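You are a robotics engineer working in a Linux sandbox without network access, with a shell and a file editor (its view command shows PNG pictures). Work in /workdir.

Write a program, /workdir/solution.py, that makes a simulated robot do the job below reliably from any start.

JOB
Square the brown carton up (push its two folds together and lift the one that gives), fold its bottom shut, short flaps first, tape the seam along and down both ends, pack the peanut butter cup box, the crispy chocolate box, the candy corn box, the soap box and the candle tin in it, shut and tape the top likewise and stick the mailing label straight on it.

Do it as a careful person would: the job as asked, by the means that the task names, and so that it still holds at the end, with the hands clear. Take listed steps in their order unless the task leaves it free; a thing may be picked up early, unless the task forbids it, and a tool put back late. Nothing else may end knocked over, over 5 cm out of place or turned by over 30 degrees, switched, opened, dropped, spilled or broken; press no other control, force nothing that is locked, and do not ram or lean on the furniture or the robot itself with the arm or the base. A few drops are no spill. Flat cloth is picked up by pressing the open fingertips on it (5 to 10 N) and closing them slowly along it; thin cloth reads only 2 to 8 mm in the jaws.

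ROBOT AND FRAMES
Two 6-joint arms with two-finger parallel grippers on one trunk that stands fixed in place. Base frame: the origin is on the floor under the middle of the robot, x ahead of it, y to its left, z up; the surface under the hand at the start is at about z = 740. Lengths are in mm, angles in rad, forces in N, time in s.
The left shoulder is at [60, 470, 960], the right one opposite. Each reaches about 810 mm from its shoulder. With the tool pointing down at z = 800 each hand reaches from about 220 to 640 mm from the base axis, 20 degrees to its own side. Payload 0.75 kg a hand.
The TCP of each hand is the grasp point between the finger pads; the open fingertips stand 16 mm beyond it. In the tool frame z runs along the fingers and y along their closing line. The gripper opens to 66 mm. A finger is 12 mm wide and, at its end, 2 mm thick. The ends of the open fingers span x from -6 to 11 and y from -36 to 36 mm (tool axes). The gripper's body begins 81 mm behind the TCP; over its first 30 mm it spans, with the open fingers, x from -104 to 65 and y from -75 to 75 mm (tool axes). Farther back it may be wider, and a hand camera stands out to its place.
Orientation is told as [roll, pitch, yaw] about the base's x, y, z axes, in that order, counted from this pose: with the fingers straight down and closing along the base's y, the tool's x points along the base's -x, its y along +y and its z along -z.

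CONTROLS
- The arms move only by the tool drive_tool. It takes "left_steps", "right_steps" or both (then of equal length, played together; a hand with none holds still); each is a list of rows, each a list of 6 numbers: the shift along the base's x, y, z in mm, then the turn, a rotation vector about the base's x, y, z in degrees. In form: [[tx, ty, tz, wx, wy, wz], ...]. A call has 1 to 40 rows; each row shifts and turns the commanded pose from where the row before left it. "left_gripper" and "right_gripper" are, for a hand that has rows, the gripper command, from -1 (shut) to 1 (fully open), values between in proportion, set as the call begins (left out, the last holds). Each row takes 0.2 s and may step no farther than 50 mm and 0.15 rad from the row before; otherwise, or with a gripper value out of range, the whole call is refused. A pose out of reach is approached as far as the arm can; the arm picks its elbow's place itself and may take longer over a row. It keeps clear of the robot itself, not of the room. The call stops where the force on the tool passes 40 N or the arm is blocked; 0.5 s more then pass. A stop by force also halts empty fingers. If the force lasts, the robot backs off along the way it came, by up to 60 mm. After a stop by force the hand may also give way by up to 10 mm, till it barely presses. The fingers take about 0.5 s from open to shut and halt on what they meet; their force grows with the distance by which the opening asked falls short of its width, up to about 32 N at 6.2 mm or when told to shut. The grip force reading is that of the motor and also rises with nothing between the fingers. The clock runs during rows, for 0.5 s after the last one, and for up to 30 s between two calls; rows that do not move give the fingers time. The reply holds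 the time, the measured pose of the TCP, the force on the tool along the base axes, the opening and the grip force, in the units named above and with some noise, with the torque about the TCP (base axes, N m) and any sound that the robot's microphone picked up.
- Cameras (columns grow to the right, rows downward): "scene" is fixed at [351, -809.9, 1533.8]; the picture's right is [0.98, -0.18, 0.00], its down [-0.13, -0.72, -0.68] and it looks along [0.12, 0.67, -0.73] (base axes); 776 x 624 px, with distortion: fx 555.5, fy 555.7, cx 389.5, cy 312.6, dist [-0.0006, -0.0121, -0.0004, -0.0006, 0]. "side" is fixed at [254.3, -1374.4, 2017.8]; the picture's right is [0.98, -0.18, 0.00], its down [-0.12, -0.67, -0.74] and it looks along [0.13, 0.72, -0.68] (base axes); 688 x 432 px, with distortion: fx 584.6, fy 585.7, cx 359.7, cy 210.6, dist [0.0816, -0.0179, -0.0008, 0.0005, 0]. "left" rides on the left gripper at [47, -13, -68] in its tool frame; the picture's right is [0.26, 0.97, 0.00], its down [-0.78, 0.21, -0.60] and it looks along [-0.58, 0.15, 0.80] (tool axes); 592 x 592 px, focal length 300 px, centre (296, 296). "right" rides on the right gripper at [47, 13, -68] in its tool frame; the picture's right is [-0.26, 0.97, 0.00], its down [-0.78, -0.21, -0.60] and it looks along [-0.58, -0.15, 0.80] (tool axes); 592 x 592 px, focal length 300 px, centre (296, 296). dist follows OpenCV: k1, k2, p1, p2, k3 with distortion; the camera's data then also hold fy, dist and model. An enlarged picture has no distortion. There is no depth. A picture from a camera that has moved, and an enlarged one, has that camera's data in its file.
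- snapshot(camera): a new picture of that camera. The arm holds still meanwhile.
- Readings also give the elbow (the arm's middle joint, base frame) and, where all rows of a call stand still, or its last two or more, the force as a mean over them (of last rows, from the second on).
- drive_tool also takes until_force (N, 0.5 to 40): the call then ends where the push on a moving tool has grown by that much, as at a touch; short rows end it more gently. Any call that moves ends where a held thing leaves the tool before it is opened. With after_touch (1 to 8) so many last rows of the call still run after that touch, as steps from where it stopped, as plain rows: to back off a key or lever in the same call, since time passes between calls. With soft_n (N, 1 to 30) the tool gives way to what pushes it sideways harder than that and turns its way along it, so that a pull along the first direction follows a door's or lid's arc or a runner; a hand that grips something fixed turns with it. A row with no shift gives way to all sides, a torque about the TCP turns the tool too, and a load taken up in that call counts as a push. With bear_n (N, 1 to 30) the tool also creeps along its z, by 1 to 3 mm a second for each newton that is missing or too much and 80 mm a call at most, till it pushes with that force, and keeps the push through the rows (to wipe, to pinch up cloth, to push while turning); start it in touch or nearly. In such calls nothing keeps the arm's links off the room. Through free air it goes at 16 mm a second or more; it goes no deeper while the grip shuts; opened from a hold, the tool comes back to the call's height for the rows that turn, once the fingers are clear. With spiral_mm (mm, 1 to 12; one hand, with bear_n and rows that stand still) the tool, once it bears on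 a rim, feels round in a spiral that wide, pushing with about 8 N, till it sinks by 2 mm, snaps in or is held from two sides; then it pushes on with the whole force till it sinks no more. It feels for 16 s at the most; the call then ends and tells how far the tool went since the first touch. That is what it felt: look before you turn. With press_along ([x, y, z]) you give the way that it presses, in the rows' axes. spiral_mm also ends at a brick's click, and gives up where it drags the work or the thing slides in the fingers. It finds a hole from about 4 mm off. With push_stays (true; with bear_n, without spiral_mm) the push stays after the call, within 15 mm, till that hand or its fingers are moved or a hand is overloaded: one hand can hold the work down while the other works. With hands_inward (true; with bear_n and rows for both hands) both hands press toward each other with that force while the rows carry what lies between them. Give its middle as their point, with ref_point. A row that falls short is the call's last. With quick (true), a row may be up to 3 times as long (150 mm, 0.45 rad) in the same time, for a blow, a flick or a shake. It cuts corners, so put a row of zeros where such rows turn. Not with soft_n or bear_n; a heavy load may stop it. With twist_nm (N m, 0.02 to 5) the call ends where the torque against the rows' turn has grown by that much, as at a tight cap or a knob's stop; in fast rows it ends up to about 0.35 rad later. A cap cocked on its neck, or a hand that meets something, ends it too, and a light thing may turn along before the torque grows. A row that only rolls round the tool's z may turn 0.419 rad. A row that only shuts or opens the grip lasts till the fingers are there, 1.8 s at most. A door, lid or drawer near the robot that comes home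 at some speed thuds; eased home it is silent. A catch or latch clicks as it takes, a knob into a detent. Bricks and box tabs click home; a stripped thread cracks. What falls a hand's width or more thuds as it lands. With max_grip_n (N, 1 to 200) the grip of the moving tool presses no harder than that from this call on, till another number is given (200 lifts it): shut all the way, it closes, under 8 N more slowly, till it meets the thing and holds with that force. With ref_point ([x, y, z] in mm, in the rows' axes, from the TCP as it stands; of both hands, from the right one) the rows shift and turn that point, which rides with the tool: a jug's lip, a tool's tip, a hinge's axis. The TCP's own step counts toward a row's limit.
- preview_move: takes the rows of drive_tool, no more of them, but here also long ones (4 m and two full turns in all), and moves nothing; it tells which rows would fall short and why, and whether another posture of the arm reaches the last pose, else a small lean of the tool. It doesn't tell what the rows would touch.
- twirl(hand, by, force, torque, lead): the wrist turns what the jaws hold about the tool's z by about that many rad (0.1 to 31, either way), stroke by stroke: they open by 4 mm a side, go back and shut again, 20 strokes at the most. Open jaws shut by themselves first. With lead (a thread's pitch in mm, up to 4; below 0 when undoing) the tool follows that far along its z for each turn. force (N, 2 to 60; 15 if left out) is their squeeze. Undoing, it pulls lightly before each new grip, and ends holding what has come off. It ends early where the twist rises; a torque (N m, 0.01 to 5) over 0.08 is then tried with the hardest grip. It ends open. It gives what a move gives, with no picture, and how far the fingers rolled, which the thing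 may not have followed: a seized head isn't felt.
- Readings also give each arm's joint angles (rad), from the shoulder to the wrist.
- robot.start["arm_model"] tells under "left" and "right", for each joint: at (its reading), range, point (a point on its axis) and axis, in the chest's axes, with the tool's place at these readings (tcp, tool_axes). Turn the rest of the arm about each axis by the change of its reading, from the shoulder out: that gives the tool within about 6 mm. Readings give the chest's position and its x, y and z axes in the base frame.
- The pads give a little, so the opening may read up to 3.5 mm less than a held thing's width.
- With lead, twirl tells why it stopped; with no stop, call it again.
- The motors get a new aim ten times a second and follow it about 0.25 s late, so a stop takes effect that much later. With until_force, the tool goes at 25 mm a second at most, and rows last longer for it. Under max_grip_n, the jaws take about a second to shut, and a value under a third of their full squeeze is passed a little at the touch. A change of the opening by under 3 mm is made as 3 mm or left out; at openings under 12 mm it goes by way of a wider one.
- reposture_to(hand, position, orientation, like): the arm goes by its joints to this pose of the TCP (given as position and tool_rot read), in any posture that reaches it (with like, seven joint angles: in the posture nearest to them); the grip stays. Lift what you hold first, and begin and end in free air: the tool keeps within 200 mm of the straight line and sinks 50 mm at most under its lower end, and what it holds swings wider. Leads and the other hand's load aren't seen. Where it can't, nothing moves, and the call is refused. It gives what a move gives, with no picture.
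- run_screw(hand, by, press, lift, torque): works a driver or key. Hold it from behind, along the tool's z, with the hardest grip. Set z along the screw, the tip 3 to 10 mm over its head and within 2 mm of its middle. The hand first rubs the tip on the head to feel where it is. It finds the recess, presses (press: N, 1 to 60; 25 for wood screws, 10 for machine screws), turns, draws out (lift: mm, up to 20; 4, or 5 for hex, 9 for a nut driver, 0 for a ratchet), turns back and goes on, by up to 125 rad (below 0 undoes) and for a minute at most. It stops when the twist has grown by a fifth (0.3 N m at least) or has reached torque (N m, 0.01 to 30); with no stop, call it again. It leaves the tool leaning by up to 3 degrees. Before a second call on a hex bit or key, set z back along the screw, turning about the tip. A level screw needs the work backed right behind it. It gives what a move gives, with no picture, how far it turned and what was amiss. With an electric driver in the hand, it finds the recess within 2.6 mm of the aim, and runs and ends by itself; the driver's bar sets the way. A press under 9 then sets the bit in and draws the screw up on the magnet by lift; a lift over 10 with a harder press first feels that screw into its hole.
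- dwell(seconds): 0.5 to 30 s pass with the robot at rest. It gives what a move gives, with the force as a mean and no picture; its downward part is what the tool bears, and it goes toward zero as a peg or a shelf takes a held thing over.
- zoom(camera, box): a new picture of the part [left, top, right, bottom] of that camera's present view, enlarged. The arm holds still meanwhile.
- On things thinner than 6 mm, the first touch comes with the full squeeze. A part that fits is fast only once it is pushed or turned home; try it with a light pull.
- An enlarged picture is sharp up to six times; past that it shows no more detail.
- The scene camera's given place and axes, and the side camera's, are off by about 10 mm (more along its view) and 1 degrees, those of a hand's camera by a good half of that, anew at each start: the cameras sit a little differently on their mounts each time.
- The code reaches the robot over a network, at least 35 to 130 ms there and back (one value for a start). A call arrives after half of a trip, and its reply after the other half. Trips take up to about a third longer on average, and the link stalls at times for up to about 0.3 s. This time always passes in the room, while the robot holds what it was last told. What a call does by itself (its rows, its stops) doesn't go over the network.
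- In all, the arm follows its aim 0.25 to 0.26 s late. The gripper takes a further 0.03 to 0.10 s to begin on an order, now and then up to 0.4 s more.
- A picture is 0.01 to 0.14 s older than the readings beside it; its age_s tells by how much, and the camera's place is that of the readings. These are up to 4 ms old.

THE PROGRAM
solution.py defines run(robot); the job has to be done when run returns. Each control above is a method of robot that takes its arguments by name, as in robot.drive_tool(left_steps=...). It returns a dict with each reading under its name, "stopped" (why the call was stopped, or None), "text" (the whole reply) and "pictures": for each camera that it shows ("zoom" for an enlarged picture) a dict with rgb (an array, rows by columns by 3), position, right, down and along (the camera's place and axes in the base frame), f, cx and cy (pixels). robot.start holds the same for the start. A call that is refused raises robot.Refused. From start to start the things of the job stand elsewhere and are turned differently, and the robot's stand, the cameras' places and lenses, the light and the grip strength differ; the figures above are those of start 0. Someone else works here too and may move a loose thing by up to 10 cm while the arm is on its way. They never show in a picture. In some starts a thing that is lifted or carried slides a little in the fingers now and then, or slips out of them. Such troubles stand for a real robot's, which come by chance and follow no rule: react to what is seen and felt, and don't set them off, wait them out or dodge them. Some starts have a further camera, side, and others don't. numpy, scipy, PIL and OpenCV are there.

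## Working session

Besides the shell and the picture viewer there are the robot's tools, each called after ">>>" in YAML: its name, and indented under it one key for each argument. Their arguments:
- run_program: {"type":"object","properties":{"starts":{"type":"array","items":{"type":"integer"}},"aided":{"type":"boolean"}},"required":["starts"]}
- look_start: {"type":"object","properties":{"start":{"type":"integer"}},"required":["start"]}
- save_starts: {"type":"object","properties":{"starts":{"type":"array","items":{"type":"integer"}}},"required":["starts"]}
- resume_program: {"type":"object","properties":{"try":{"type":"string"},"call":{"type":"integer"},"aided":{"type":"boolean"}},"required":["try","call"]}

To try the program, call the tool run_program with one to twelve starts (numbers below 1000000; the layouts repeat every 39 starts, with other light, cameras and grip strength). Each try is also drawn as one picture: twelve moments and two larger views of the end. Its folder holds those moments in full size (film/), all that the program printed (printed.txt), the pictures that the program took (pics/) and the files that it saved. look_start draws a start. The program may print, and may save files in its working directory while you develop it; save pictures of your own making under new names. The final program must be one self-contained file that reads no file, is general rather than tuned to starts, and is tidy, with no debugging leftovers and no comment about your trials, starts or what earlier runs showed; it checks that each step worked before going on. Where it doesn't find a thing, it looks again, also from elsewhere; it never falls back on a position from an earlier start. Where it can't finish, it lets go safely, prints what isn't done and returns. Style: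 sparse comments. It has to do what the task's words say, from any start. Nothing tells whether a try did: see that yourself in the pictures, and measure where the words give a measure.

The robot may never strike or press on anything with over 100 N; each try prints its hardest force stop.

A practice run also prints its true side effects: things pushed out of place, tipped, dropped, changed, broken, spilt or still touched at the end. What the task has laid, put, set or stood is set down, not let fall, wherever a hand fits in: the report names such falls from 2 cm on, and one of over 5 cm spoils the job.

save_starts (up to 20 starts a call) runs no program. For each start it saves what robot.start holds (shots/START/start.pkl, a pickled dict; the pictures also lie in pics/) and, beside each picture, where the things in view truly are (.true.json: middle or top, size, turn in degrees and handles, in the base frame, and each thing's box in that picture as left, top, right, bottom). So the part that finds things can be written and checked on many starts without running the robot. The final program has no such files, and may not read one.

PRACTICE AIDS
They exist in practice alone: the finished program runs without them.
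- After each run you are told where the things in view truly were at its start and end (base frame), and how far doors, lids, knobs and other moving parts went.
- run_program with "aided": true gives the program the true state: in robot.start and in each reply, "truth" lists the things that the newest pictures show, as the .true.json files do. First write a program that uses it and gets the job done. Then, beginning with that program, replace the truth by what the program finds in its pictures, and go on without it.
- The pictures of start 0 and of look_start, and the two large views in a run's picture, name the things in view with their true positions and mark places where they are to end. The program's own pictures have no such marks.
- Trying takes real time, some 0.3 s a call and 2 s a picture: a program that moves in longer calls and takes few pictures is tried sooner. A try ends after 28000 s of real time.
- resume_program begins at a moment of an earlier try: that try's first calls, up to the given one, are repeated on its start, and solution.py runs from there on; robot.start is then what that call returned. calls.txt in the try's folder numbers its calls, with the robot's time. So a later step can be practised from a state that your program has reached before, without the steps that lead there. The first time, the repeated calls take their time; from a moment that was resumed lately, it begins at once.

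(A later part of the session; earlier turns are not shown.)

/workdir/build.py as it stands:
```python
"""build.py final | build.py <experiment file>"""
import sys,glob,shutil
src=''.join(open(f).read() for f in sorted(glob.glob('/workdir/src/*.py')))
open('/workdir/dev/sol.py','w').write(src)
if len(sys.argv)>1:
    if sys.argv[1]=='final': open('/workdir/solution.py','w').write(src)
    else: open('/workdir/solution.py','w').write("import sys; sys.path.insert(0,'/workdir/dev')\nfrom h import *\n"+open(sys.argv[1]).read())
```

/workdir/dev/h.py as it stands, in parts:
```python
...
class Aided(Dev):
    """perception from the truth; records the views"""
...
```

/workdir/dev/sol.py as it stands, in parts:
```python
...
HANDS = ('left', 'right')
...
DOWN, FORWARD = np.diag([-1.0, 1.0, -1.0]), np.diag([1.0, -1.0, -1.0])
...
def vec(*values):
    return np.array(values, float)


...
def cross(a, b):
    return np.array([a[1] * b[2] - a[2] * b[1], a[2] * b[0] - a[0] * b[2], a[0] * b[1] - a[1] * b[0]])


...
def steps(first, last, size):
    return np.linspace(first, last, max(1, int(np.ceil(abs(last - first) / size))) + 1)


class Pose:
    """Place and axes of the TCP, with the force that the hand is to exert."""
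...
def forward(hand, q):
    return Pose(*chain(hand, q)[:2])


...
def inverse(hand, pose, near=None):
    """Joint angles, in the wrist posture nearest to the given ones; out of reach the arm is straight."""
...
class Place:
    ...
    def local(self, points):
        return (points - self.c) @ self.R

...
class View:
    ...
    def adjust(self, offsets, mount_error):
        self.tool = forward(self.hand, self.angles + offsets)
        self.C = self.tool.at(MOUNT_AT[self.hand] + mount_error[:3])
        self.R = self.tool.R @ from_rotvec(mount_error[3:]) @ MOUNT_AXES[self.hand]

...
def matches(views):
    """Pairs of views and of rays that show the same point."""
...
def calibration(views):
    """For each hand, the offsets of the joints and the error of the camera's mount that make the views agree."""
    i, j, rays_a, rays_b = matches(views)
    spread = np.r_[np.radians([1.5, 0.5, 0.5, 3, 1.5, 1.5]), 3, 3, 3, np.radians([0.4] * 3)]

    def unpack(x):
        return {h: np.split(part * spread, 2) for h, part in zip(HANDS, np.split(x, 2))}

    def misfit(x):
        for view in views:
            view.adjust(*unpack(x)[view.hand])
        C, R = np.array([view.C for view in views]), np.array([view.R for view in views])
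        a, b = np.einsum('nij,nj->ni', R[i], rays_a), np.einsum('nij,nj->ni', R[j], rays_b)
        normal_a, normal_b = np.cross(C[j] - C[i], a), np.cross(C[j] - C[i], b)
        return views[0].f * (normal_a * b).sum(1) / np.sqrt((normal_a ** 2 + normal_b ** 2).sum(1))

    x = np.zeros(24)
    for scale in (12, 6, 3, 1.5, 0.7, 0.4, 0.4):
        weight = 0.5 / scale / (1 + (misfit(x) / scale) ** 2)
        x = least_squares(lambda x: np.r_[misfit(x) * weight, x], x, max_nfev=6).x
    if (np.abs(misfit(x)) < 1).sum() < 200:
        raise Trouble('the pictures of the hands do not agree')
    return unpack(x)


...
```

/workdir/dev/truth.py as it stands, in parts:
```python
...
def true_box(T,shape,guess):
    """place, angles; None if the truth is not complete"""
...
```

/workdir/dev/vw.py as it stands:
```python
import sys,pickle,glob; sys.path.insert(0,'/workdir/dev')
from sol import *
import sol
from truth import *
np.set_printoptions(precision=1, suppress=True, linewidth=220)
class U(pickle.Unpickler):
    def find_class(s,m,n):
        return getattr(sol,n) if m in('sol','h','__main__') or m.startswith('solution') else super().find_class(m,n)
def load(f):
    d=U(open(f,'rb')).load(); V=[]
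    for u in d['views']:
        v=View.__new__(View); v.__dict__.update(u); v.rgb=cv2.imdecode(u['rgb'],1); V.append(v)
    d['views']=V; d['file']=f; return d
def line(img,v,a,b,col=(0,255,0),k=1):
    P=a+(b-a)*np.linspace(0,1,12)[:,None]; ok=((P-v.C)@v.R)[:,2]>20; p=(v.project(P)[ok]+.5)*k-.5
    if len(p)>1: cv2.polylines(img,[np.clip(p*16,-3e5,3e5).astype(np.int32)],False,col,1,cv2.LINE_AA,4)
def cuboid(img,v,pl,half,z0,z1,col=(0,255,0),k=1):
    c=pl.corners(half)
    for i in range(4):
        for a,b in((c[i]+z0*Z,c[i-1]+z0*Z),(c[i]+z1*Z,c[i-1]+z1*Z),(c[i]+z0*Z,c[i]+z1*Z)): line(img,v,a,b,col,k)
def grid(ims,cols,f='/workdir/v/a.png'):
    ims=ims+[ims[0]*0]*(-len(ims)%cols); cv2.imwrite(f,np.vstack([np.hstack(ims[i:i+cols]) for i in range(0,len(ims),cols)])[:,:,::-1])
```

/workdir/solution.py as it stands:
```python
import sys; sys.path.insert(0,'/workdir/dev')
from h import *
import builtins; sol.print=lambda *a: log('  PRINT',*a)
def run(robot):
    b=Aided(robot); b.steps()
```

View /workdir/v/a.png

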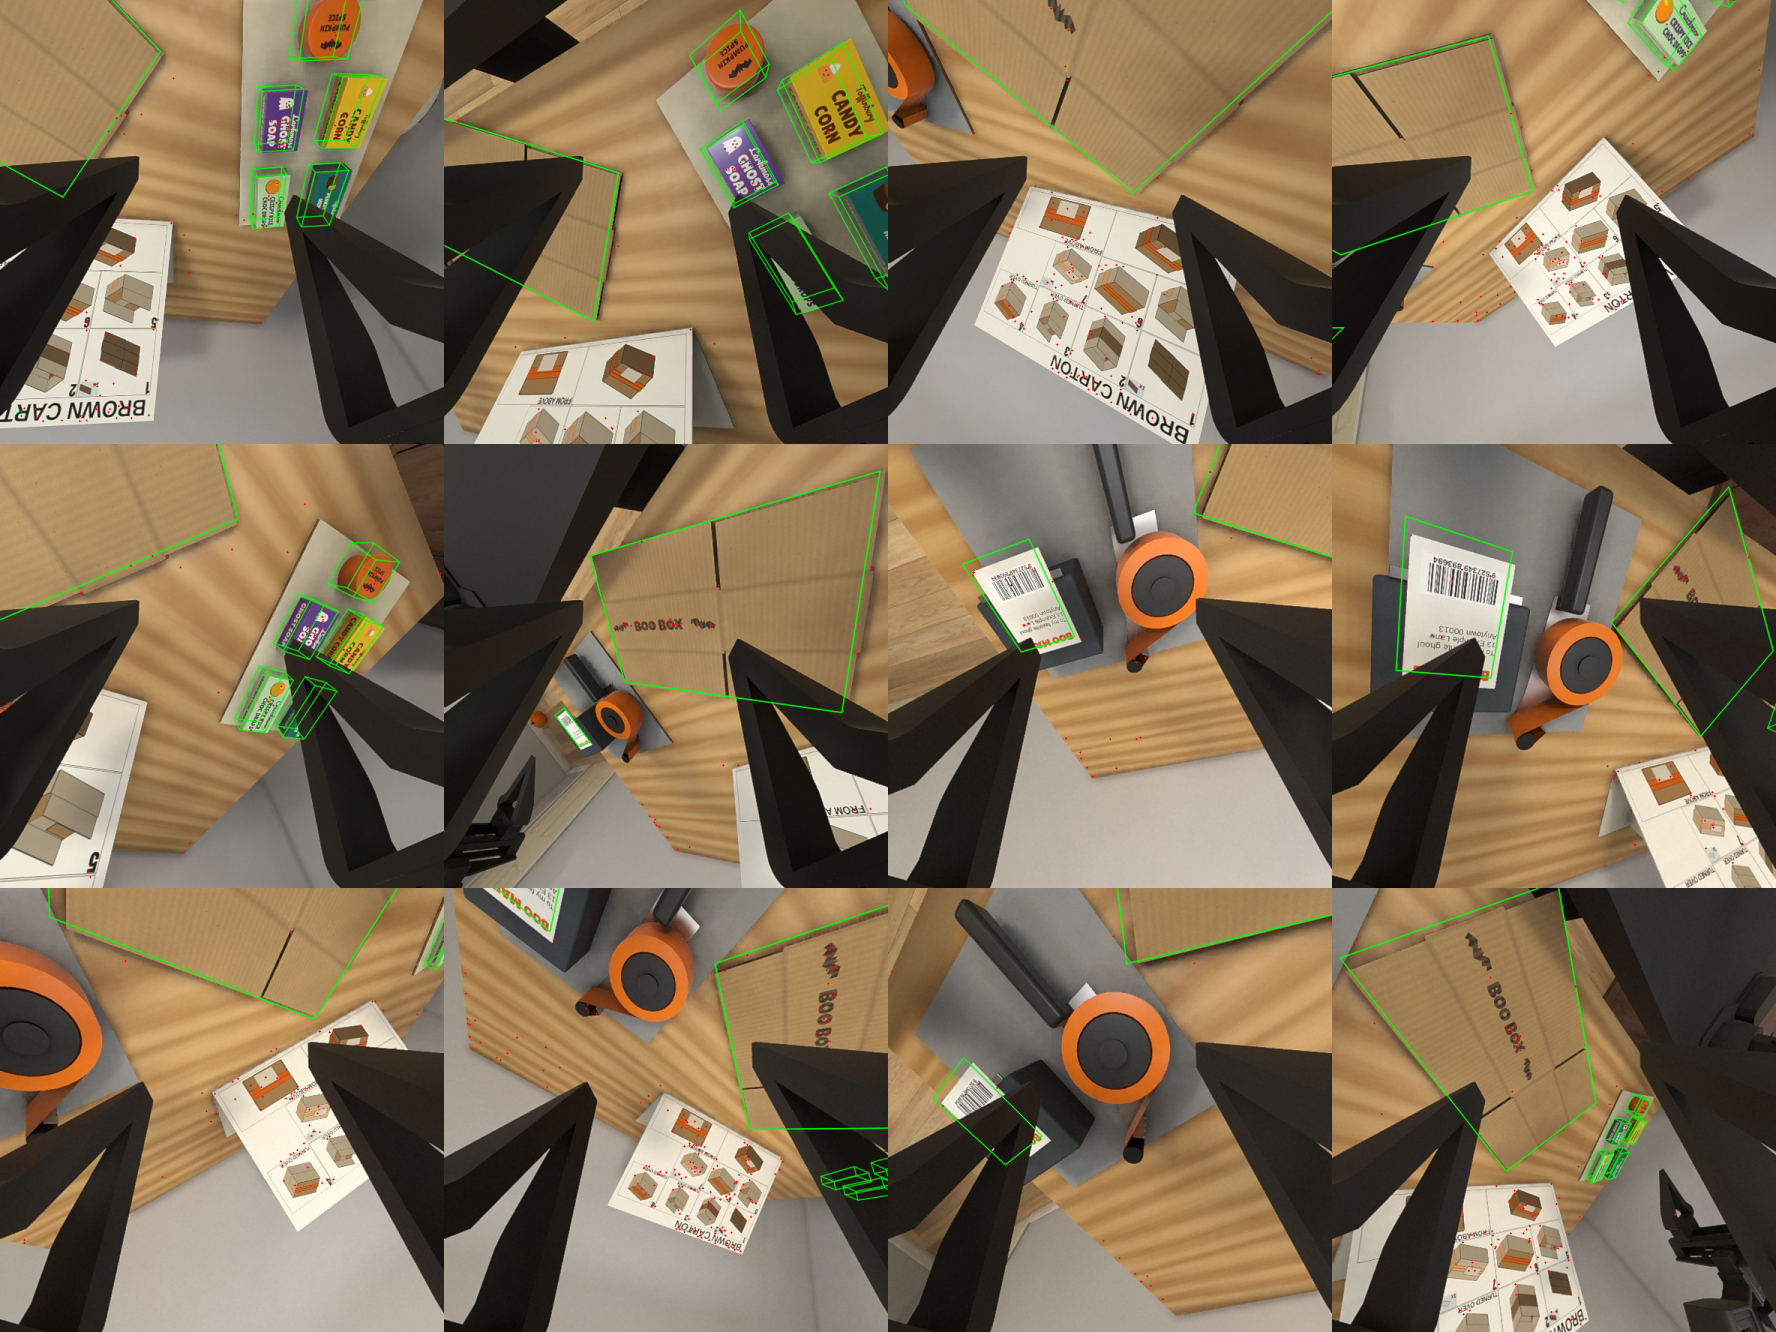

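```bash
cd /workdir && cat > /tmp/t.py <<'EOF'
from vw import *
for run in ['099_start22','067_start16']:
    f=glob.glob(f'/workdir/runs/{run}/vw/*things*')[0]; d=load(f); V=d['views']
    i,j,ra,rb=matches(V); cal=calibration(V)
    spread = np.r_[np.radians([1.5, 0.5, 0.5, 3, 1.5, 1.5]), 3, 3, 3, np.radians([0.4] * 3)]
    x0=np.concatenate([np.r_[cal[h]]/spread for h in HANDS])
    def un(x): return {h: np.split(part * spread, 2) for h, part in zip(HANDS, np.split(x, 2))}
    def mis(x):
        for v in V: v.adjust(*un(x)[v.hand])
        C_,R=np.array([v.C for v in V]),np.array([v.R for v in V])
        A,B=np.einsum('nij,nj->ni',R[i],ra),np.einsum('nij,nj->ni',R[j],rb)
        na,nb=np.cross(C_[j]-C_[i],A),np.cross(C_[j]-C_[i],B); return 300*(na*B).sum(1)/np.sqrt((na**2+nb**2).sum(1))
    r=mis(x0); ok=abs(r)<1
    Jm=np.array([(mis(x0+1e-4*e)-r)[ok]/1e-4 for e in np.eye(24)]).T/.6
    cov=np.linalg.inv(Jm.T@Jm+np.eye(24)); print(run,'sd',(np.sqrt(np.diag(cov))).round(2).tolist())
    for h,p in(('left',(450,450,760)),('left',(400,100,760)),('right',(400,-100,760)),('right',(450,-400,760))):
        q=inverse(h,Pose(vec(*p),DOWN)); g=lambda x:forward(h,q+un(x)[h][0]).p
        G=np.array([(g(x0+1e-4*e)-g(x0))/1e-4 for e in np.eye(24)]).T; print('   ',h,p,np.sqrt(np.diag(G@cov@G.T)))
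d=load('/workdir/runs/098_start16/vw/383_carton.pkl'); box=true_box(d['truth'],'upright',d['guess'])[0]
for n,t in d['truth'].items():
    if 'carton' in n: print(n[13:],box.local(vec(*t['centre'])),t.get('size'),t.get('now'),box.local(vec(*t['pivot'])) if 'pivot' in t else '')
d=load('/workdir/runs/099_start35/vw/020_things.pkl'); box=true_box(d['truth'],'flat',None)[0]
for n,t in d['truth'].items():
    if 'carton' in n: print(n[13:],box.local(vec(*t['centre'])),t.get('size'),t.get('now'),box.local(vec(*t['pivot'])) if 'pivot' in t else '')
    else: print(n,{k:v for k,v in t.items() if k not in('name','box')})
EOF
./py /tmp/t.py
```

```text
Traceback (most recent call last):
  File "/tmp/t.py", line 6, in <module>
    x0=np.concatenate([np.r_[cal[h]]/spread for h in HANDS])
                       ~~~~~~~~~~~~~^~~~~~~
ValueError: operands could not be broadcast together with shapes (2,6) (12,) 
```

```bash
cd /workdir && sed -i 's/np.r_\[cal\[h\]\]/np.concatenate(cal[h])/' /tmp/t.py && ./py /tmp/t.py
```

```text
099_start22 sd [0.04, 0.25, 0.31, 0.01, 0.07, 0.26, 0.13, 0.15, 0.14, 0.11, 0.19, 0.96, 0.03, 0.25, 0.3, 0.01, 0.07, 0.26, 0.12, 0.17, 0.14, 0.11, 0.16, 0.96]
    left (450, 450, 760) [0.5 0.4 0.5]
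    left (400, 100, 760) [0.5 0.4 0.6]
    right (400, -100, 760) [0.5 0.4 0.6]
    right (450, -400, 760) [0.5 0.4 0.5]
067_start16 sd [0.03, 0.18, 0.21, 0.01, 0.04, 0.26, 0.09, 0.13, 0.13, 0.08, 0.12, 0.96, 0.03, 0.19, 0.18, 0.01, 0.03, 0.26, 0.09, 0.13, 0.07, 0.08, 0.12, 0.96]
    left (450, 450, 760) [0.4 0.3 0.4]
    left (400, 100, 760) [0.3 0.3 0.5]
    right (400, -100, 760) [0.3 0.3 0.5]
    right (450, -400, 760) [0.4 0.3 0.4]
 [ 86.7   3.1 792. ] [240.0, 101.0, 4.0] None 
back top flap [-51.9  -3.3 869. ] None 53.3 [-86.7  -3.1 843. ]
front top flap [ 52.5   2.5 869. ] None 52.8 [ 86.7   3.1 843. ]
left top flap [  1.7  78.4 840. ] None 88.9 [  0. 122. 839.]
right top flap [ -1.7 -78.4 837. ] None 92.6 [  -0. -122.  839.]
left wall [  0. 122. 792.] None 87.8 [-84.5 116.9 792. ]
back wall [-86.7  -3.1 792. ] None 92.2 [ -84.8 -123.5  792. ]
right wall [  -0. -122.  792.] None 87.8 [  84.5 -116.9  792. ]
left bottom flap [  1.7  78.4 745. ] None 89.7 [  0. 122. 746.]
right bottom flap [ -1.7 -78.4 746. ] None 90.1 [  -0. -122.  746.]
 [  0.  85. 742.] [240.0, 101.0, 4.0] None 
peanut butter cup box {'centre': [438.0, 590.0, 760.0], 'size': [110.0, 52.0, 28.0], 'yaw': 101.0, 'tilt': 0, 'foot_top_z': [746.0, 774.0]}Traceback (most recent call last):
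  File "/tmp/t.py", line 24, in <module>
    if 'carton' in n: print(n[13:],box.local(vec(*t['centre'])),t.get('size'),t.get('now'),box.local(vec(*t['pivot'])) if 'pivot' in t else '')
                                                  ~^^^^^^^^^^
KeyError: 'centre'
```

```bash
cd /workdir; cat > /tmp/t.py <<'EOF'
from vw import *
ims=[]
for s in range(40):
    d=pickle.load(open(f'/workdir/shots/{s}/start.pkl','rb')); im=d['pictures']['left' if s%2 else 'right']['rgb']
    im=cv2.resize(im,(200,200),interpolation=cv2.INTER_AREA); cv2.putText(im,str(s),(2,195),0,.5,(0,255,0)); ims.append(im)
grid(ims,8)
EOF
./py /tmp/t.py
```

```text
(no output)
```

View /workdir/v/a.png

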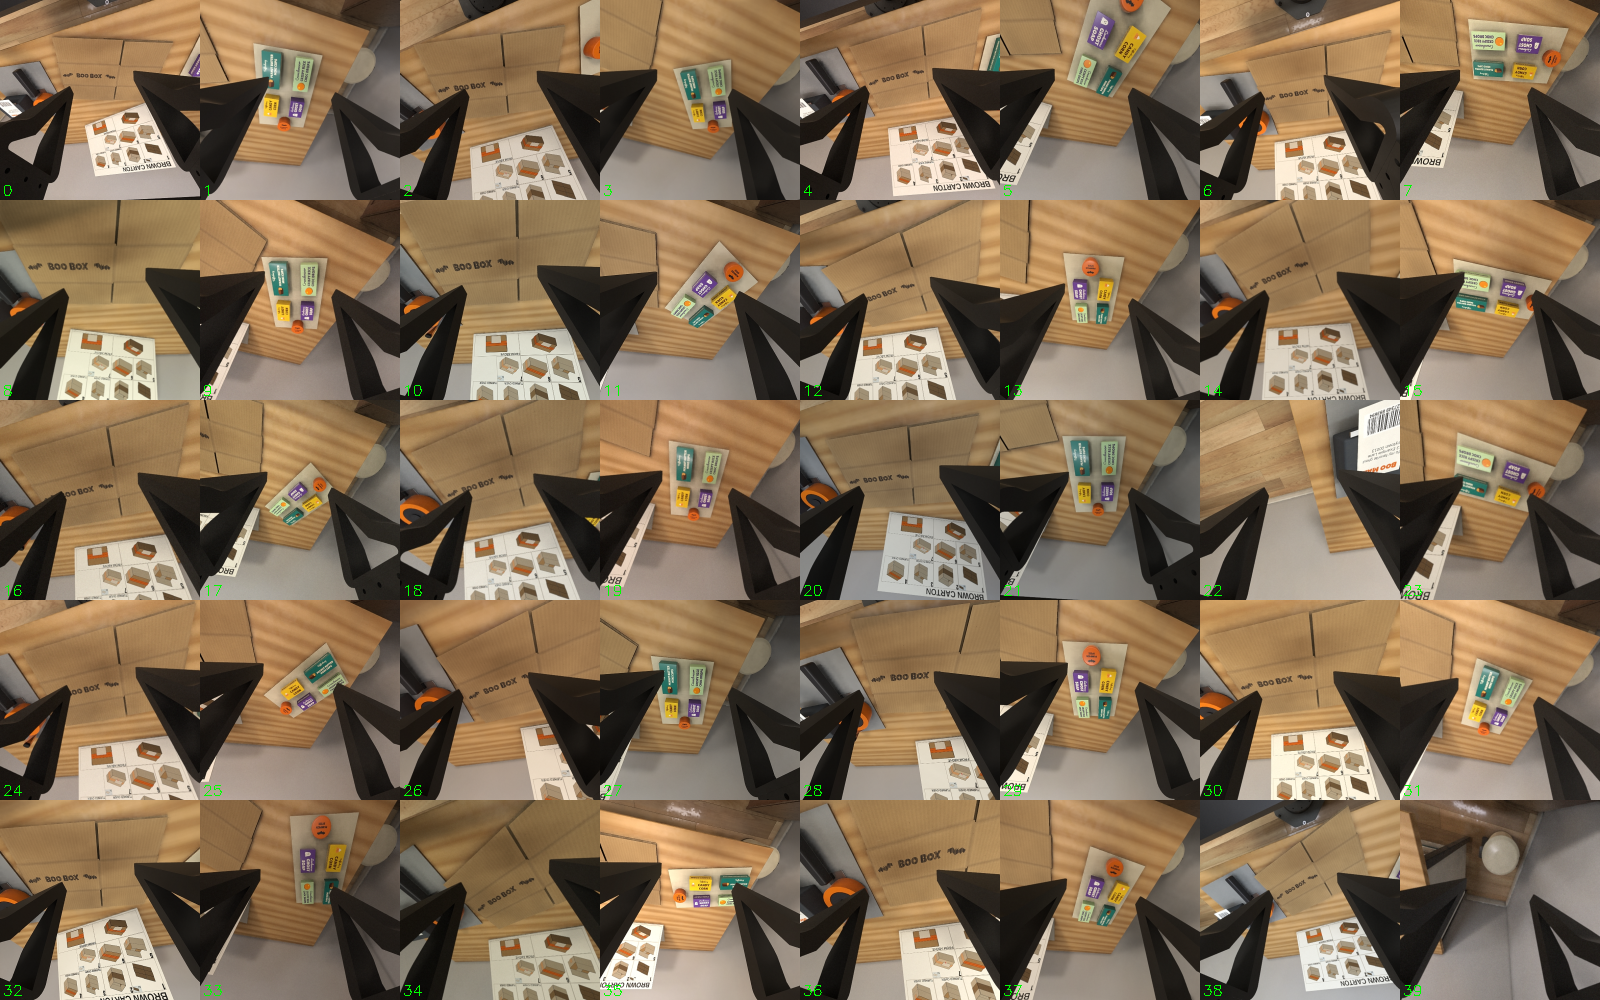

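```bash
cd /workdir && cat > exp/survey.py <<'EOF'
def run(robot):
    b=Aided(robot); b.after=False; b.steps(0,0)
EOF
python3 build.py exp/survey.py; df -h /workdir | tail -1; du -sh runs
```

```text
/dev/vda        252G  3.2G   78G   4% /
1.5G	runs
```

>>> run_program:
  starts: [0,40,3,43,6,46,8,48,13,53,18,20]
  aided: true

```text
start 0: the program ran to its end; ended at 29 s after 25 calls; force stops 0; side effects: none; picture: runs/100_start0/film.png
truly, at the start (base frame, mm): brown carton middle [468.0, 21.0, 742.0], turned -106.0 degrees; peanut butter cup box middle [618.0, 353.0, 760.0], turned -10.0 degrees; brown carton inside top [425.0, 34.0, 828.0], turned -106.0 degrees; crispy chocolate box middle [603.0, 262.0, 759.0], turned -8.0 degrees; candy corn box middle [485.0, 376.0, 761.0], turned -13.0 degrees; soap box middle [474.0, 284.0, 761.0], turned -10.0 degrees; candle tin middle [389.0, 337.0, 764.0], turned -100.0 degrees; mailing label middle [465.0, -544.0, 821.0], turned -96.0 degrees; treat board middle [517.0, 325.0, 743.0], turned -100.0 degrees; brown carton back bottom flap middle [330.0, -115.0, 752.0], turned to 0.0 degrees (shut 90.0, open 0.0); brown carton left bottom flap middle [391.0, 80.0, 749.0], turned to 0.0 degrees (shut 90.0, open 0.0); brown carton right bottom flap middle [324.0, -150.0, 745.0], turned to -0.0 degrees (shut 90.0, open 0.0); brown carton front bottom flap middle [378.0, 48.0, 742.0], turned to 0.0 degrees (shut 90.0, open 0.0); brown carton back wall middle [420.0, -142.0, 752.0], turned to 178.0 degrees (shut 90.0, open 0.0); brown carton left wall middle [477.0, 55.0, 749.0], turned to 2.0 degrees (shut 90.0, open 0.0); brown carton right wall middle [410.0, -176.0, 745.0], turned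 to 2.0 degrees (shut 90.0, open 0.0)
truly, at the end (base frame, mm): brown carton middle [468.0, 21.0, 742.0], turned -106.0 degrees; peanut butter cup box middle [618.0, 353.0, 760.0], turned -10.0 degrees; brown carton inside top [425.0, 34.0, 828.0], turned -106.0 degrees; crispy chocolate box middle [603.0, 262.0, 759.0], turned -8.0 degrees; candy corn box middle [485.0, 376.0, 761.0], turned -13.0 degrees; soap box middle [474.0, 284.0, 761.0], turned -10.0 degrees; candle tin middle [389.0, 337.0, 764.0], turned -100.0 degrees; mailing label middle [465.0, -544.0, 821.0], turned -96.0 degrees; brown carton left bottom flap middle [391.0, 80.0, 749.0], turned to 0.0 degrees (shut 90.0, open 0.0); brown carton right wall middle [410.0, -176.0, 745.0], turned to 2.0 degrees (shut 90.0, open 0.0); brown carton back wall middle [420.0, -142.0, 752.0], turned to 178.0 degrees (shut 90.0, open 0.0); brown carton right bottom flap middle [324.0, -150.0, 745.0], turned to -0.0 degrees (shut 90.0, open 0.0); brown carton front bottom flap middle [378.0, 48.0, 742.0], turned to 0.0 degrees (shut 90.0, open 0.0); brown carton back bottom flap middle [330.0, -115.0, 752.0], turned to 0.0 degrees (shut 90.0, open 0.0); brown carton left wall middle [477.0, 55.0, 749.0], turned to 2.0 degrees (shut 90.0, open 0.0); brown carton right top flap middle [497.0, -201.0, 745.0], turned to -0.0 degrees (shut 90.0, open 0.0)
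truly, parts that move: brown carton back bottom flap turns from 90 (shut) to 0 (open) degrees: 0 at the start, 0 to 0 on the way, 0 at the end; brown carton left bottom flap turns from 90 (shut) to 0 (open) degrees: 0 at the start, 0 to 0 on the way, 0 at the end; brown carton right bottom flap turns from 90 (shut) to 0 (open) degrees: -0 at the start, -0 to -0 on the way, -0 at the end; brown carton front bottom flap turns from 90 (shut) to 0 (open) degrees: 0 at the start, 0 to 0 on the way, 0 at the end; brown carton back wall turns from 90 (shut) to 0 (open) degrees: 178 at the start, 178 to 178 on the way, 178 at the end; brown carton left wall turns from 90 (shut) to 0 (open) degrees: 2 at the start, 2 to 2 on the way, 2 at the end; brown carton right wall turns from 90 (shut) to 0 (open) degrees: 2 at the start, 2 to 2 on the way, 2 at the end; brown carton right top flap turns from 90 (shut) to 0 (open) degrees: -0 at the start, -0 to -0 on the way, -0 at the end

start 40: the program ran to its end; ended at 30 s after 25 calls; force stops 0; side effects: none; picture: runs/100_start40/film.png
truly, at the start (base frame, mm): brown carton middle [394.0, 102.0, 742.0], turned -74.0 degrees; peanut butter cup box middle [414.0, 394.0, 760.0], turned -176.0 degrees; brown carton inside top [351.0, 89.0, 828.0], turned -74.0 degrees; crispy chocolate box middle [407.0, 487.0, 759.0], turned -174.0 degrees; candy corn box middle [548.0, 404.0, 761.0], turned -179.0 degrees; soap box middle [536.0, 497.0, 761.0], turned -176.0 degrees; candle tin middle [632.0, 466.0, 764.0], turned 94.0 degrees; mailing label middle [441.0, -427.0, 821.0], turned -91.0 degrees; brown carton front bottom flap middle [304.0, 75.0, 742.0], turned to 0.0 degrees (shut 90.0, open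 0.0); brown carton left bottom flap middle [298.0, 110.0, 749.0], turned to 0.0 degrees (shut 90.0, open 0.0); brown carton back bottom flap middle [352.0, -87.0, 752.0], turned to 0.0 degrees (shut 90.0, open 0.0); brown carton left wall middle [384.0, 136.0, 749.0], turned to 2.0 degrees (shut 90.0, open 0.0); brown carton right bottom flap middle [366.0, -120.0, 745.0], turned to -0.0 degrees (shut 90.0, open 0.0); brown carton back wall middle [442.0, -61.0, 752.0], turned to 178.0 degrees (shut 90.0, open 0.0); brown carton right wall middle [452.0, -95.0, 745.0], turned to 2.0 degrees (shut 90.0, open 0.0); brown carton left top flap middle [470.0, 161.0, 749.0], turned to 0.0 degrees (shut 90.0, open 0.0)
truly, at the end (base frame, mm): brown carton middle [394.0, 102.0, 742.0], turned -74.0 degrees; peanut butter cup box middle [414.0, 394.0, 760.0], turned -176.0 degrees; brown carton inside top [351.0, 89.0, 828.0], turned -74.0 degrees; crispy chocolate box middle [407.0, 487.0, 759.0], turned -174.0 degrees; candy corn box middle [548.0, 404.0, 761.0], turned -179.0 degrees; soap box middle [536.0, 497.0, 761.0], turned -176.0 degrees; candle tin middle [632.0, 466.0, 764.0], turned 94.0 degrees; mailing label middle [441.0, -427.0, 821.0], turned -91.0 degrees; brown carton back bottom flap middle [352.0, -87.0, 752.0], turned to 0.0 degrees (shut 90.0, open 0.0); brown carton left wall middle [384.0, 136.0, 749.0], turned to 2.0 degrees (shut 90.0, open 0.0); brown carton right bottom flap middle [366.0, -120.0, 745.0], turned to -0.0 degrees (shut 90.0, open 0.0); brown carton left bottom flap middle [298.0, 110.0, 749.0], turned to 0.0 degrees (shut 90.0, open 0.0); brown carton left top flap middle [470.0, 161.0, 749.0], turned to 0.0 degrees (shut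 90.0, open 0.0); brown carton back wall middle [442.0, -61.0, 752.0], turned to 178.0 degrees (shut 90.0, open 0.0); brown carton right wall middle [452.0, -95.0, 745.0], turned to 2.0 degrees (shut 90.0, open 0.0); black tape gun middle [439.0, -285.0, 775.0], turned -1.0 degrees
truly, parts that move: brown carton front bottom flap turns from 90 (shut) to 0 (open) degrees: 0 at the start, 0 to 0 on the way, 0 at the end; brown carton left bottom flap turns from 90 (shut) to 0 (open) degrees: 0 at the start, 0 to 0 on the way, 0 at the end; brown carton back bottom flap turns from 90 (shut) to 0 (open) degrees: 0 at the start, 0 to 0 on the way, 0 at the end; brown carton left wall turns from 90 (shut) to 0 (open) degrees: 2 at the start, 2 to 2 on the way, 2 at the end; brown carton right bottom flap turns from 90 (shut) to 0 (open) degrees: -0 at the start, -0 to -0 on the way, -0 at the end; brown carton back wall turns from 90 (shut) to 0 (open) degrees: 178 at the start, 178 to 178 on the way, 178 at the end; brown carton right wall turns from 90 (shut) to 0 (open) degrees: 2 at the start, 2 to 2 on the way, 2 at the end; brown carton left top flap turns from 90 (shut) to 0 (open) degrees: 0 at the start, 0 to 0 on the way, 0 at the end

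start 3: the program ran to its end; ended at 29 s after 25 calls; force stops 0; side effects: none; picture: runs/100_start3/film.png
truly, at the start (base frame, mm): brown carton middle [460.0, 84.0, 742.0], turned -97.0 degrees; peanut butter cup box middle [536.0, 356.0, 760.0], turned -151.0 degrees; brown carton inside top [416.0, 89.0, 829.0], turned -97.0 degrees; crispy chocolate box middle [490.0, 437.0, 759.0], turned -149.0 degrees; candy corn box middle [654.0, 422.0, 761.0], turned -154.0 degrees; soap box middle [604.0, 500.0, 761.0], turned -151.0 degrees; candle tin middle [704.0, 513.0, 764.0], turned 119.0 degrees; mailing label middle [482.0, -419.0, 821.0], turned -88.0 degrees; brown carton back bottom flap middle [347.0, -74.0, 752.0], turned to 0.0 degrees (shut 90.0, open 0.0); brown carton right bottom flap middle [347.0, -109.0, 745.0], turned to -0.0 degrees (shut 90.0, open 0.0); brown carton front bottom flap middle [367.0, 95.0, 742.0], turned to 0.0 degrees (shut 90.0, open 0.0); brown carton back wall middle [440.0, -85.0, 752.0], turned to 178.0 degrees (shut 90.0, open 0.0); brown carton left bottom flap middle [375.0, 129.0, 749.0], turned to 0.0 degrees (shut 90.0, open 0.0); brown carton right wall middle [436.0, -120.0, 745.0], turned to 2.0 degrees (shut 90.0, open 0.0); treat board middle [597.0, 441.0, 743.0], turned 119.0 degrees; brown carton left wall middle [464.0, 119.0, 749.0], turned to 2.0 degrees (shut 90.0, open 0.0)
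truly, at the end (base frame, mm): brown carton middle [460.0, 84.0, 742.0], turned -97.0 degrees; peanut butter cup box middle [536.0, 356.0, 760.0], turned -151.0 degrees; brown carton inside top [416.0, 89.0, 829.0], turned -97.0 degrees; crispy chocolate box middle [490.0, 437.0, 759.0], turned -149.0 degrees; candy corn box middle [654.0, 422.0, 761.0], turned -154.0 degrees; soap box middle [604.0, 500.0, 761.0], turned -151.0 degrees; candle tin middle [704.0, 513.0, 764.0], turned 119.0 degrees; mailing label middle [482.0, -419.0, 821.0], turned -88.0 degrees; brown carton left bottom flap middle [375.0, 129.0, 749.0], turned to 0.0 degrees (shut 90.0, open 0.0); brown carton right bottom flap middle [347.0, -109.0, 745.0], turned to -0.0 degrees (shut 90.0, open 0.0); brown carton back bottom flap middle [347.0, -74.0, 752.0], turned to 0.0 degrees (shut 90.0, open 0.0); brown carton right wall middle [436.0, -120.0, 745.0], turned to 2.0 degrees (shut 90.0, open 0.0); brown carton front bottom flap middle [367.0, 95.0, 742.0], turned to 0.0 degrees (shut 90.0, open 0.0); brown carton left wall middle [464.0, 119.0, 749.0], turned to 2.0 degrees (shut 90.0, open 0.0); brown carton back wall middle [440.0, -85.0, 752.0], turned to 178.0 degrees (shut 90.0, open 0.0); black tape gun middle [471.0, -277.0, 775.0], turned 2.0 degrees
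truly, parts that move: brown carton back bottom flap turns from 90 (shut) to 0 (open) degrees: 0 at the start, 0 to 0 on the way, 0 at the end; brown carton right bottom flap turns from 90 (shut) to 0 (open) degrees: -0 at the start, -0 to -0 on the way, -0 at the end; brown carton front bottom flap turns from 90 (shut) to 0 (open) degrees: 0 at the start, 0 to 0 on the way, 0 at the end; brown carton back wall turns from 90 (shut) to 0 (open) degrees: 178 at the start, 178 to 178 on the way, 178 at the end; brown carton left bottom flap turns from 90 (shut) to 0 (open) degrees: 0 at the start, 0 to 0 on the way, 0 at the end; brown carton right wall turns from 90 (shut) to 0 (open) degrees: 2 at the start, 2 to 2 on the way, 2 at the end; brown carton left wall turns from 90 (shut) to 0 (open) degrees: 2 at the start, 2 to 2 on the way, 2 at the end; brown carton back top flap turns from 90 (shut) to 0 (open) degrees: 0 at the start, 0 to 0 on the way, 0 at the end

start 43: the program ran to its end; ended at 30 s after 25 calls; force stops 0; side effects: none; picture: runs/100_start43/film.png
truly, at the start (base frame, mm): brown carton middle [389.0, 125.0, 742.0], turned -90.0 degrees; peanut butter cup box middle [398.0, 327.0, 760.0], turned 178.0 degrees; brown carton inside top [344.0, 125.0, 828.0], turned -90.0 degrees; crispy chocolate box middle [400.0, 420.0, 759.0], turned -180.0 degrees; candy corn box middle [533.0, 323.0, 761.0], turned 175.0 degrees; soap box middle [530.0, 416.0, 761.0], turned 178.0 degrees; candle tin middle [622.0, 375.0, 764.0], turned 88.0 degrees; mailing label middle [414.0, -419.0, 821.0], turned -90.0 degrees; treat board middle [494.0, 369.0, 743.0], turned 88.0 degrees; brown carton back bottom flap middle [295.0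, -45.0, 752.0], turned to 0.0 degrees (shut 90.0, open 0.0); brown carton right bottom flap middle [299.0, -80.0, 745.0], turned to -0.0 degrees (shut 90.0, open 0.0); brown carton back wall middle [389.0, -45.0, 752.0], turned to 178.0 degrees (shut 90.0, open 0.0); brown carton right wall middle [389.0, -80.0, 745.0], turned to 2.0 degrees (shut 90.0, open 0.0); brown carton front bottom flap middle [295.0, 125.0, 742.0], turned to 0.0 degrees (shut 90.0, open 0.0); brown carton left bottom flap middle [299.0, 160.0, 749.0], turned to 0.0 degrees (shut 90.0, open 0.0); brown carton left top flap middle [479.0, 160.0, 749.0], turned to 0.0 degrees (shut 90.0, open 0.0)
truly, at the end (base frame, mm): brown carton middle [389.0, 125.0, 742.0], turned -90.0 degrees; peanut butter cup box middle [398.0, 327.0, 760.0], turned 178.0 degrees; brown carton inside top [344.0, 125.0, 828.0], turned -90.0 degrees; crispy chocolate box middle [400.0, 420.0, 759.0], turned -180.0 degrees; candy corn box middle [533.0, 323.0, 761.0], turned 175.0 degrees; soap box middle [530.0, 416.0, 761.0], turned 178.0 degrees; candle tin middle [622.0, 375.0, 764.0], turned 88.0 degrees; mailing label middle [414.0, -419.0, 821.0], turned -90.0 degrees; brown carton left bottom flap middle [299.0, 160.0, 749.0], turned to 0.0 degrees (shut 90.0, open 0.0); brown carton left wall middle [389.0, 160.0, 749.0], turned to 2.0 degrees (shut 90.0, open 0.0); brown carton right bottom flap middle [299.0, -80.0, 745.0], turned to -0.0 degrees (shut 90.0, open 0.0); brown carton right wall middle [389.0, -80.0, 745.0], turned to 2.0 degrees (shut 90.0, open 0.0); brown carton back bottom flap middle [295.0, -45.0, 752.0], turned to 0.0 degrees (shut 90.0, open 0.0); brown carton back wall middle [389.0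, -45.0, 752.0], turned to 178.0 degrees (shut 90.0, open 0.0); brown carton front bottom flap middle [295.0, 125.0, 742.0], turned to 0.0 degrees (shut 90.0, open 0.0); black tape gun middle [407.0, -277.0, 775.0], turned 0.0 degrees
truly, parts that move: brown carton back bottom flap turns from 90 (shut) to 0 (open) degrees: 0 at the start, 0 to 0 on the way, 0 at the end; brown carton right bottom flap turns from 90 (shut) to 0 (open) degrees: -0 at the start, -0 to -0 on the way, -0 at the end; brown carton back wall turns from 90 (shut) to 0 (open) degrees: 178 at the start, 178 to 178 on the way, 178 at the end; brown carton right wall turns from 90 (shut) to 0 (open) degrees: 2 at the start, 2 to 2 on the way, 2 at the end; brown carton front bottom flap turns from 90 (shut) to 0 (open) degrees: 0 at the start, 0 to 0 on the way, 0 at the end; brown carton left bottom flap turns from 90 (shut) to 0 (open) degrees: 0 at the start, 0 to 0 on the way, 0 at the end; brown carton left top flap turns from 90 (shut) to 0 (open) degrees: 0 at the start, 0 to 0 on the way, 0 at the end; brown carton left wall turns from 90 (shut) to 0 (open) degrees: 2 at the start, 2 to 2 on the way, 2 at the end

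start 6: the program ran to its end; ended at 32 s after 32 calls; force stops 0; side effects: none; picture: runs/100_start6/film.png
truly, at the start (base frame, mm): brown carton middle [483.0, 37.0, 742.0], turned -93.0 degrees; peanut butter cup box middle [678.0, 377.0, 760.0], turned -36.0 degrees; brown carton inside top [439.0, 40.0, 829.0], turned -93.0 degrees; crispy chocolate box middle [624.0, 302.0, 759.0], turned -34.0 degrees; candy corn box middle [568.0, 456.0, 761.0], turned -39.0 degrees; soap box middle [518.0, 377.0, 761.0], turned -36.0 degrees; candle tin middle [465.0, 463.0, 764.0], turned -126.0 degrees; mailing label middle [503.0, -470.0, 821.0], turned -98.0 degrees; brown carton back bottom flap middle [380.0, -127.0, 752.0], turned to 0.0 degrees (shut 90.0, open 0.0); brown carton right bottom flap middle [381.0, -162.0, 745.0], turned to 0.2 degrees (shut 90.0, open 0.0); brown carton back wall middle [473.0, -133.0, 752.0], turned to 178.0 degrees (shut 90.0, open 0.0); brown carton front bottom flap middle [389.0, 42.0, 742.0], turned to -0.0 degrees (shut 90.0, open 0.0); brown carton left bottom flap middle [395.0, 77.0, 749.0], turned to 0.0 degrees (shut 90.0, open 0.0); brown carton right wall middle [471.0, -168.0, 745.0], turned to 2.0 degrees (shut 90.0, open 0.0); brown carton left wall middle [485.0, 72.0, 749.0], turned to 2.0 degrees (shut 90.0, open 0.0); brown carton back top flap middle [567.0, -138.0, 752.0], turned to 0.0 degrees (shut 90.0, open 0.0)
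truly, at the end (base frame, mm): brown carton middle [483.0, 37.0, 742.0], turned -93.0 degrees; peanut butter cup box middle [678.0, 377.0, 760.0], turned -36.0 degrees; brown carton inside top [439.0, 40.0, 829.0], turned -93.0 degrees; crispy chocolate box middle [624.0, 302.0, 759.0], turned -34.0 degrees; candy corn box middle [568.0, 456.0, 761.0], turned -39.0 degrees; soap box middle [518.0, 377.0, 761.0], turned -36.0 degrees; candle tin middle [465.0, 463.0, 764.0], turned -126.0 degrees; mailing label middle [503.0, -470.0, 821.0], turned -98.0 degrees; brown carton back bottom flap middle [380.0, -127.0, 752.0], turned to 0.0 degrees (shut 90.0, open 0.0); brown carton left bottom flap middle [395.0, 77.0, 749.0], turned to 0.0 degrees (shut 90.0, open 0.0); brown carton right bottom flap middle [381.0, -162.0, 745.0], turned to 0.2 degrees (shut 90.0, open 0.0); brown carton front bottom flap middle [389.0, 42.0, 742.0], turned to -0.0 degrees (shut 90.0, open 0.0); brown carton back wall middle [473.0, -133.0, 752.0], turned to 178.0 degrees (shut 90.0, open 0.0); brown carton left wall middle [485.0, 72.0, 749.0], turned to 2.0 degrees (shut 90.0, open 0.0); brown carton right wall middle [471.0, -168.0, 745.0], turned to 2.0 degrees (shut 90.0, open 0.0); brown carton left top flap middle [575.0, 67.0, 749.0], turned to 0.0 degrees (shut 90.0, open 0.0)
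truly, parts that move: brown carton back bottom flap turns from 90 (shut) to 0 (open) degrees: 0 at the start, 0 to 0 on the way, 0 at the end; brown carton right bottom flap turns from 90 (shut) to 0 (open) degrees: 0.2 at the start, 0.2 to 0.2 on the way, 0.2 at the end; brown carton back wall turns from 90 (shut) to 0 (open) degrees: 178 at the start, 178 to 178 on the way, 178 at the end; brown carton front bottom flap turns from 90 (shut) to 0 (open) degrees: -0 at the start, -0 to -0 on the way, -0 at the end; brown carton left bottom flap turns from 90 (shut) to 0 (open) degrees: 0 at the start, 0 to 0 on the way, 0 at the end; brown carton right wall turns from 90 (shut) to 0 (open) degrees: 2 at the start, 2 to 2 on the way, 2 at the end; brown carton left wall turns from 90 (shut) to 0 (open) degrees: 2 at the start, 2 to 2 on the way, 2 at the end; brown carton back top flap turns from 90 (shut) to 0 (open) degrees: 0 at the start, 0 to 0 on the way, 0 at the end

start 46: the program ran to its end; ended at 28 s after 25 calls; force stops 0; side effects: none; picture: runs/100_start46/film.png
truly, at the start (base frame, mm): brown carton middle [409.0, 48.0, 742.0], turned -81.0 degrees; peanut butter cup box middle [497.0, 298.0, 760.0], turned -79.0 degrees; brown carton inside top [365.0, 41.0, 828.0], turned -81.0 degrees; crispy chocolate box middle [406.0, 281.0, 759.0], turned -77.0 degrees; candy corn box middle [472.0, 431.0, 761.0], turned -82.0 degrees; soap box middle [381.0, 408.0, 761.0], turned -79.0 degrees; candle tin middle [401.0, 507.0, 764.0], turned -169.0 degrees; mailing label middle [451.0, -493.0, 821.0], turned -86.0 degrees; brown carton front bottom flap middle [316.0, 34.0, 742.0], turned to 0.0 degrees (shut 90.0, open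 0.0); brown carton left bottom flap middle [315.0, 69.0, 749.0], turned to 0.0 degrees (shut 90.0, open 0.0); brown carton back bottom flap middle [343.0, -134.0, 752.0], turned to 0.0 degrees (shut 90.0, open 0.0); brown carton left wall middle [404.0, 83.0, 749.0], turned to 2.0 degrees (shut 90.0, open 0.0); brown carton back wall middle [435.0, -120.0, 752.0], turned to 178.0 degrees (shut 90.0, open 0.0); treat board middle [435.0, 383.0, 743.0], turned -169.0 degrees; brown carton right bottom flap middle [352.0, -168.0, 745.0], turned to -0.0 degrees (shut 90.0, open 0.0); brown carton front top flap middle [502.0, 63.0, 742.0], turned to 0.0 degrees (shut 90.0, open 0.0)
truly, at the end (base frame, mm): brown carton middle [409.0, 48.0, 742.0], turned -81.0 degrees; peanut butter cup box middle [497.0, 298.0, 760.0], turned -79.0 degrees; brown carton inside top [365.0, 41.0, 828.0], turned -81.0 degrees; crispy chocolate box middle [406.0, 281.0, 759.0], turned -77.0 degrees; candy corn box middle [472.0, 431.0, 761.0], turned -82.0 degrees; soap box middle [381.0, 408.0, 761.0], turned -79.0 degrees; candle tin middle [401.0, 507.0, 764.0], turned -169.0 degrees; mailing label middle [451.0, -493.0, 821.0], turned -86.0 degrees; brown carton back bottom flap middle [343.0, -134.0, 752.0], turned to 0.0 degrees (shut 90.0, open 0.0); brown carton right bottom flap middle [352.0, -168.0, 745.0], turned to -0.0 degrees (shut 90.0, open 0.0); brown carton left wall middle [404.0, 83.0, 749.0], turned to 2.0 degrees (shut 90.0, open 0.0); brown carton left bottom flap middle [315.0, 69.0, 749.0], turned to 0.0 degrees (shut 90.0, open 0.0); brown carton back wall middle [435.0, -120.0, 752.0], turned to 178.0 degrees (shut 90.0, open 0.0); brown carton front bottom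 flap middle [316.0, 34.0, 742.0], turned to 0.0 degrees (shut 90.0, open 0.0); black tape gun middle [435.0, -351.0, 775.0], turned 4.0 degrees; brown carton left top flap middle [493.0, 97.0, 749.0], turned to 0.0 degrees (shut 90.0, open 0.0)
truly, parts that move: brown carton front bottom flap turns from 90 (shut) to 0 (open) degrees: 0 at the start, 0 to 0 on the way, 0 at the end; brown carton left bottom flap turns from 90 (shut) to 0 (open) degrees: 0 at the start, 0 to 0 on the way, 0 at the end; brown carton back bottom flap turns from 90 (shut) to 0 (open) degrees: 0 at the start, 0 to 0 on the way, 0 at the end; brown carton left wall turns from 90 (shut) to 0 (open) degrees: 2 at the start, 2 to 2 on the way, 2 at the end; brown carton back wall turns from 90 (shut) to 0 (open) degrees: 178 at the start, 178 to 178 on the way, 178 at the end; brown carton right bottom flap turns from 90 (shut) to 0 (open) degrees: -0 at the start, -0 to -0 on the way, -0 at the end; brown carton front top flap turns from 90 (shut) to 0 (open) degrees: 0 at the start, 0 to 0 on the way, 0 at the end; brown carton right wall turns from 90 (shut) to 0 (open) degrees: 2 at the start, 2 to 2 on the way, 2 at the end

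start 8: the program ran to its end; ended at 29 s after 25 calls; force stops 0; side effects: none; picture: runs/100_start8/film.png
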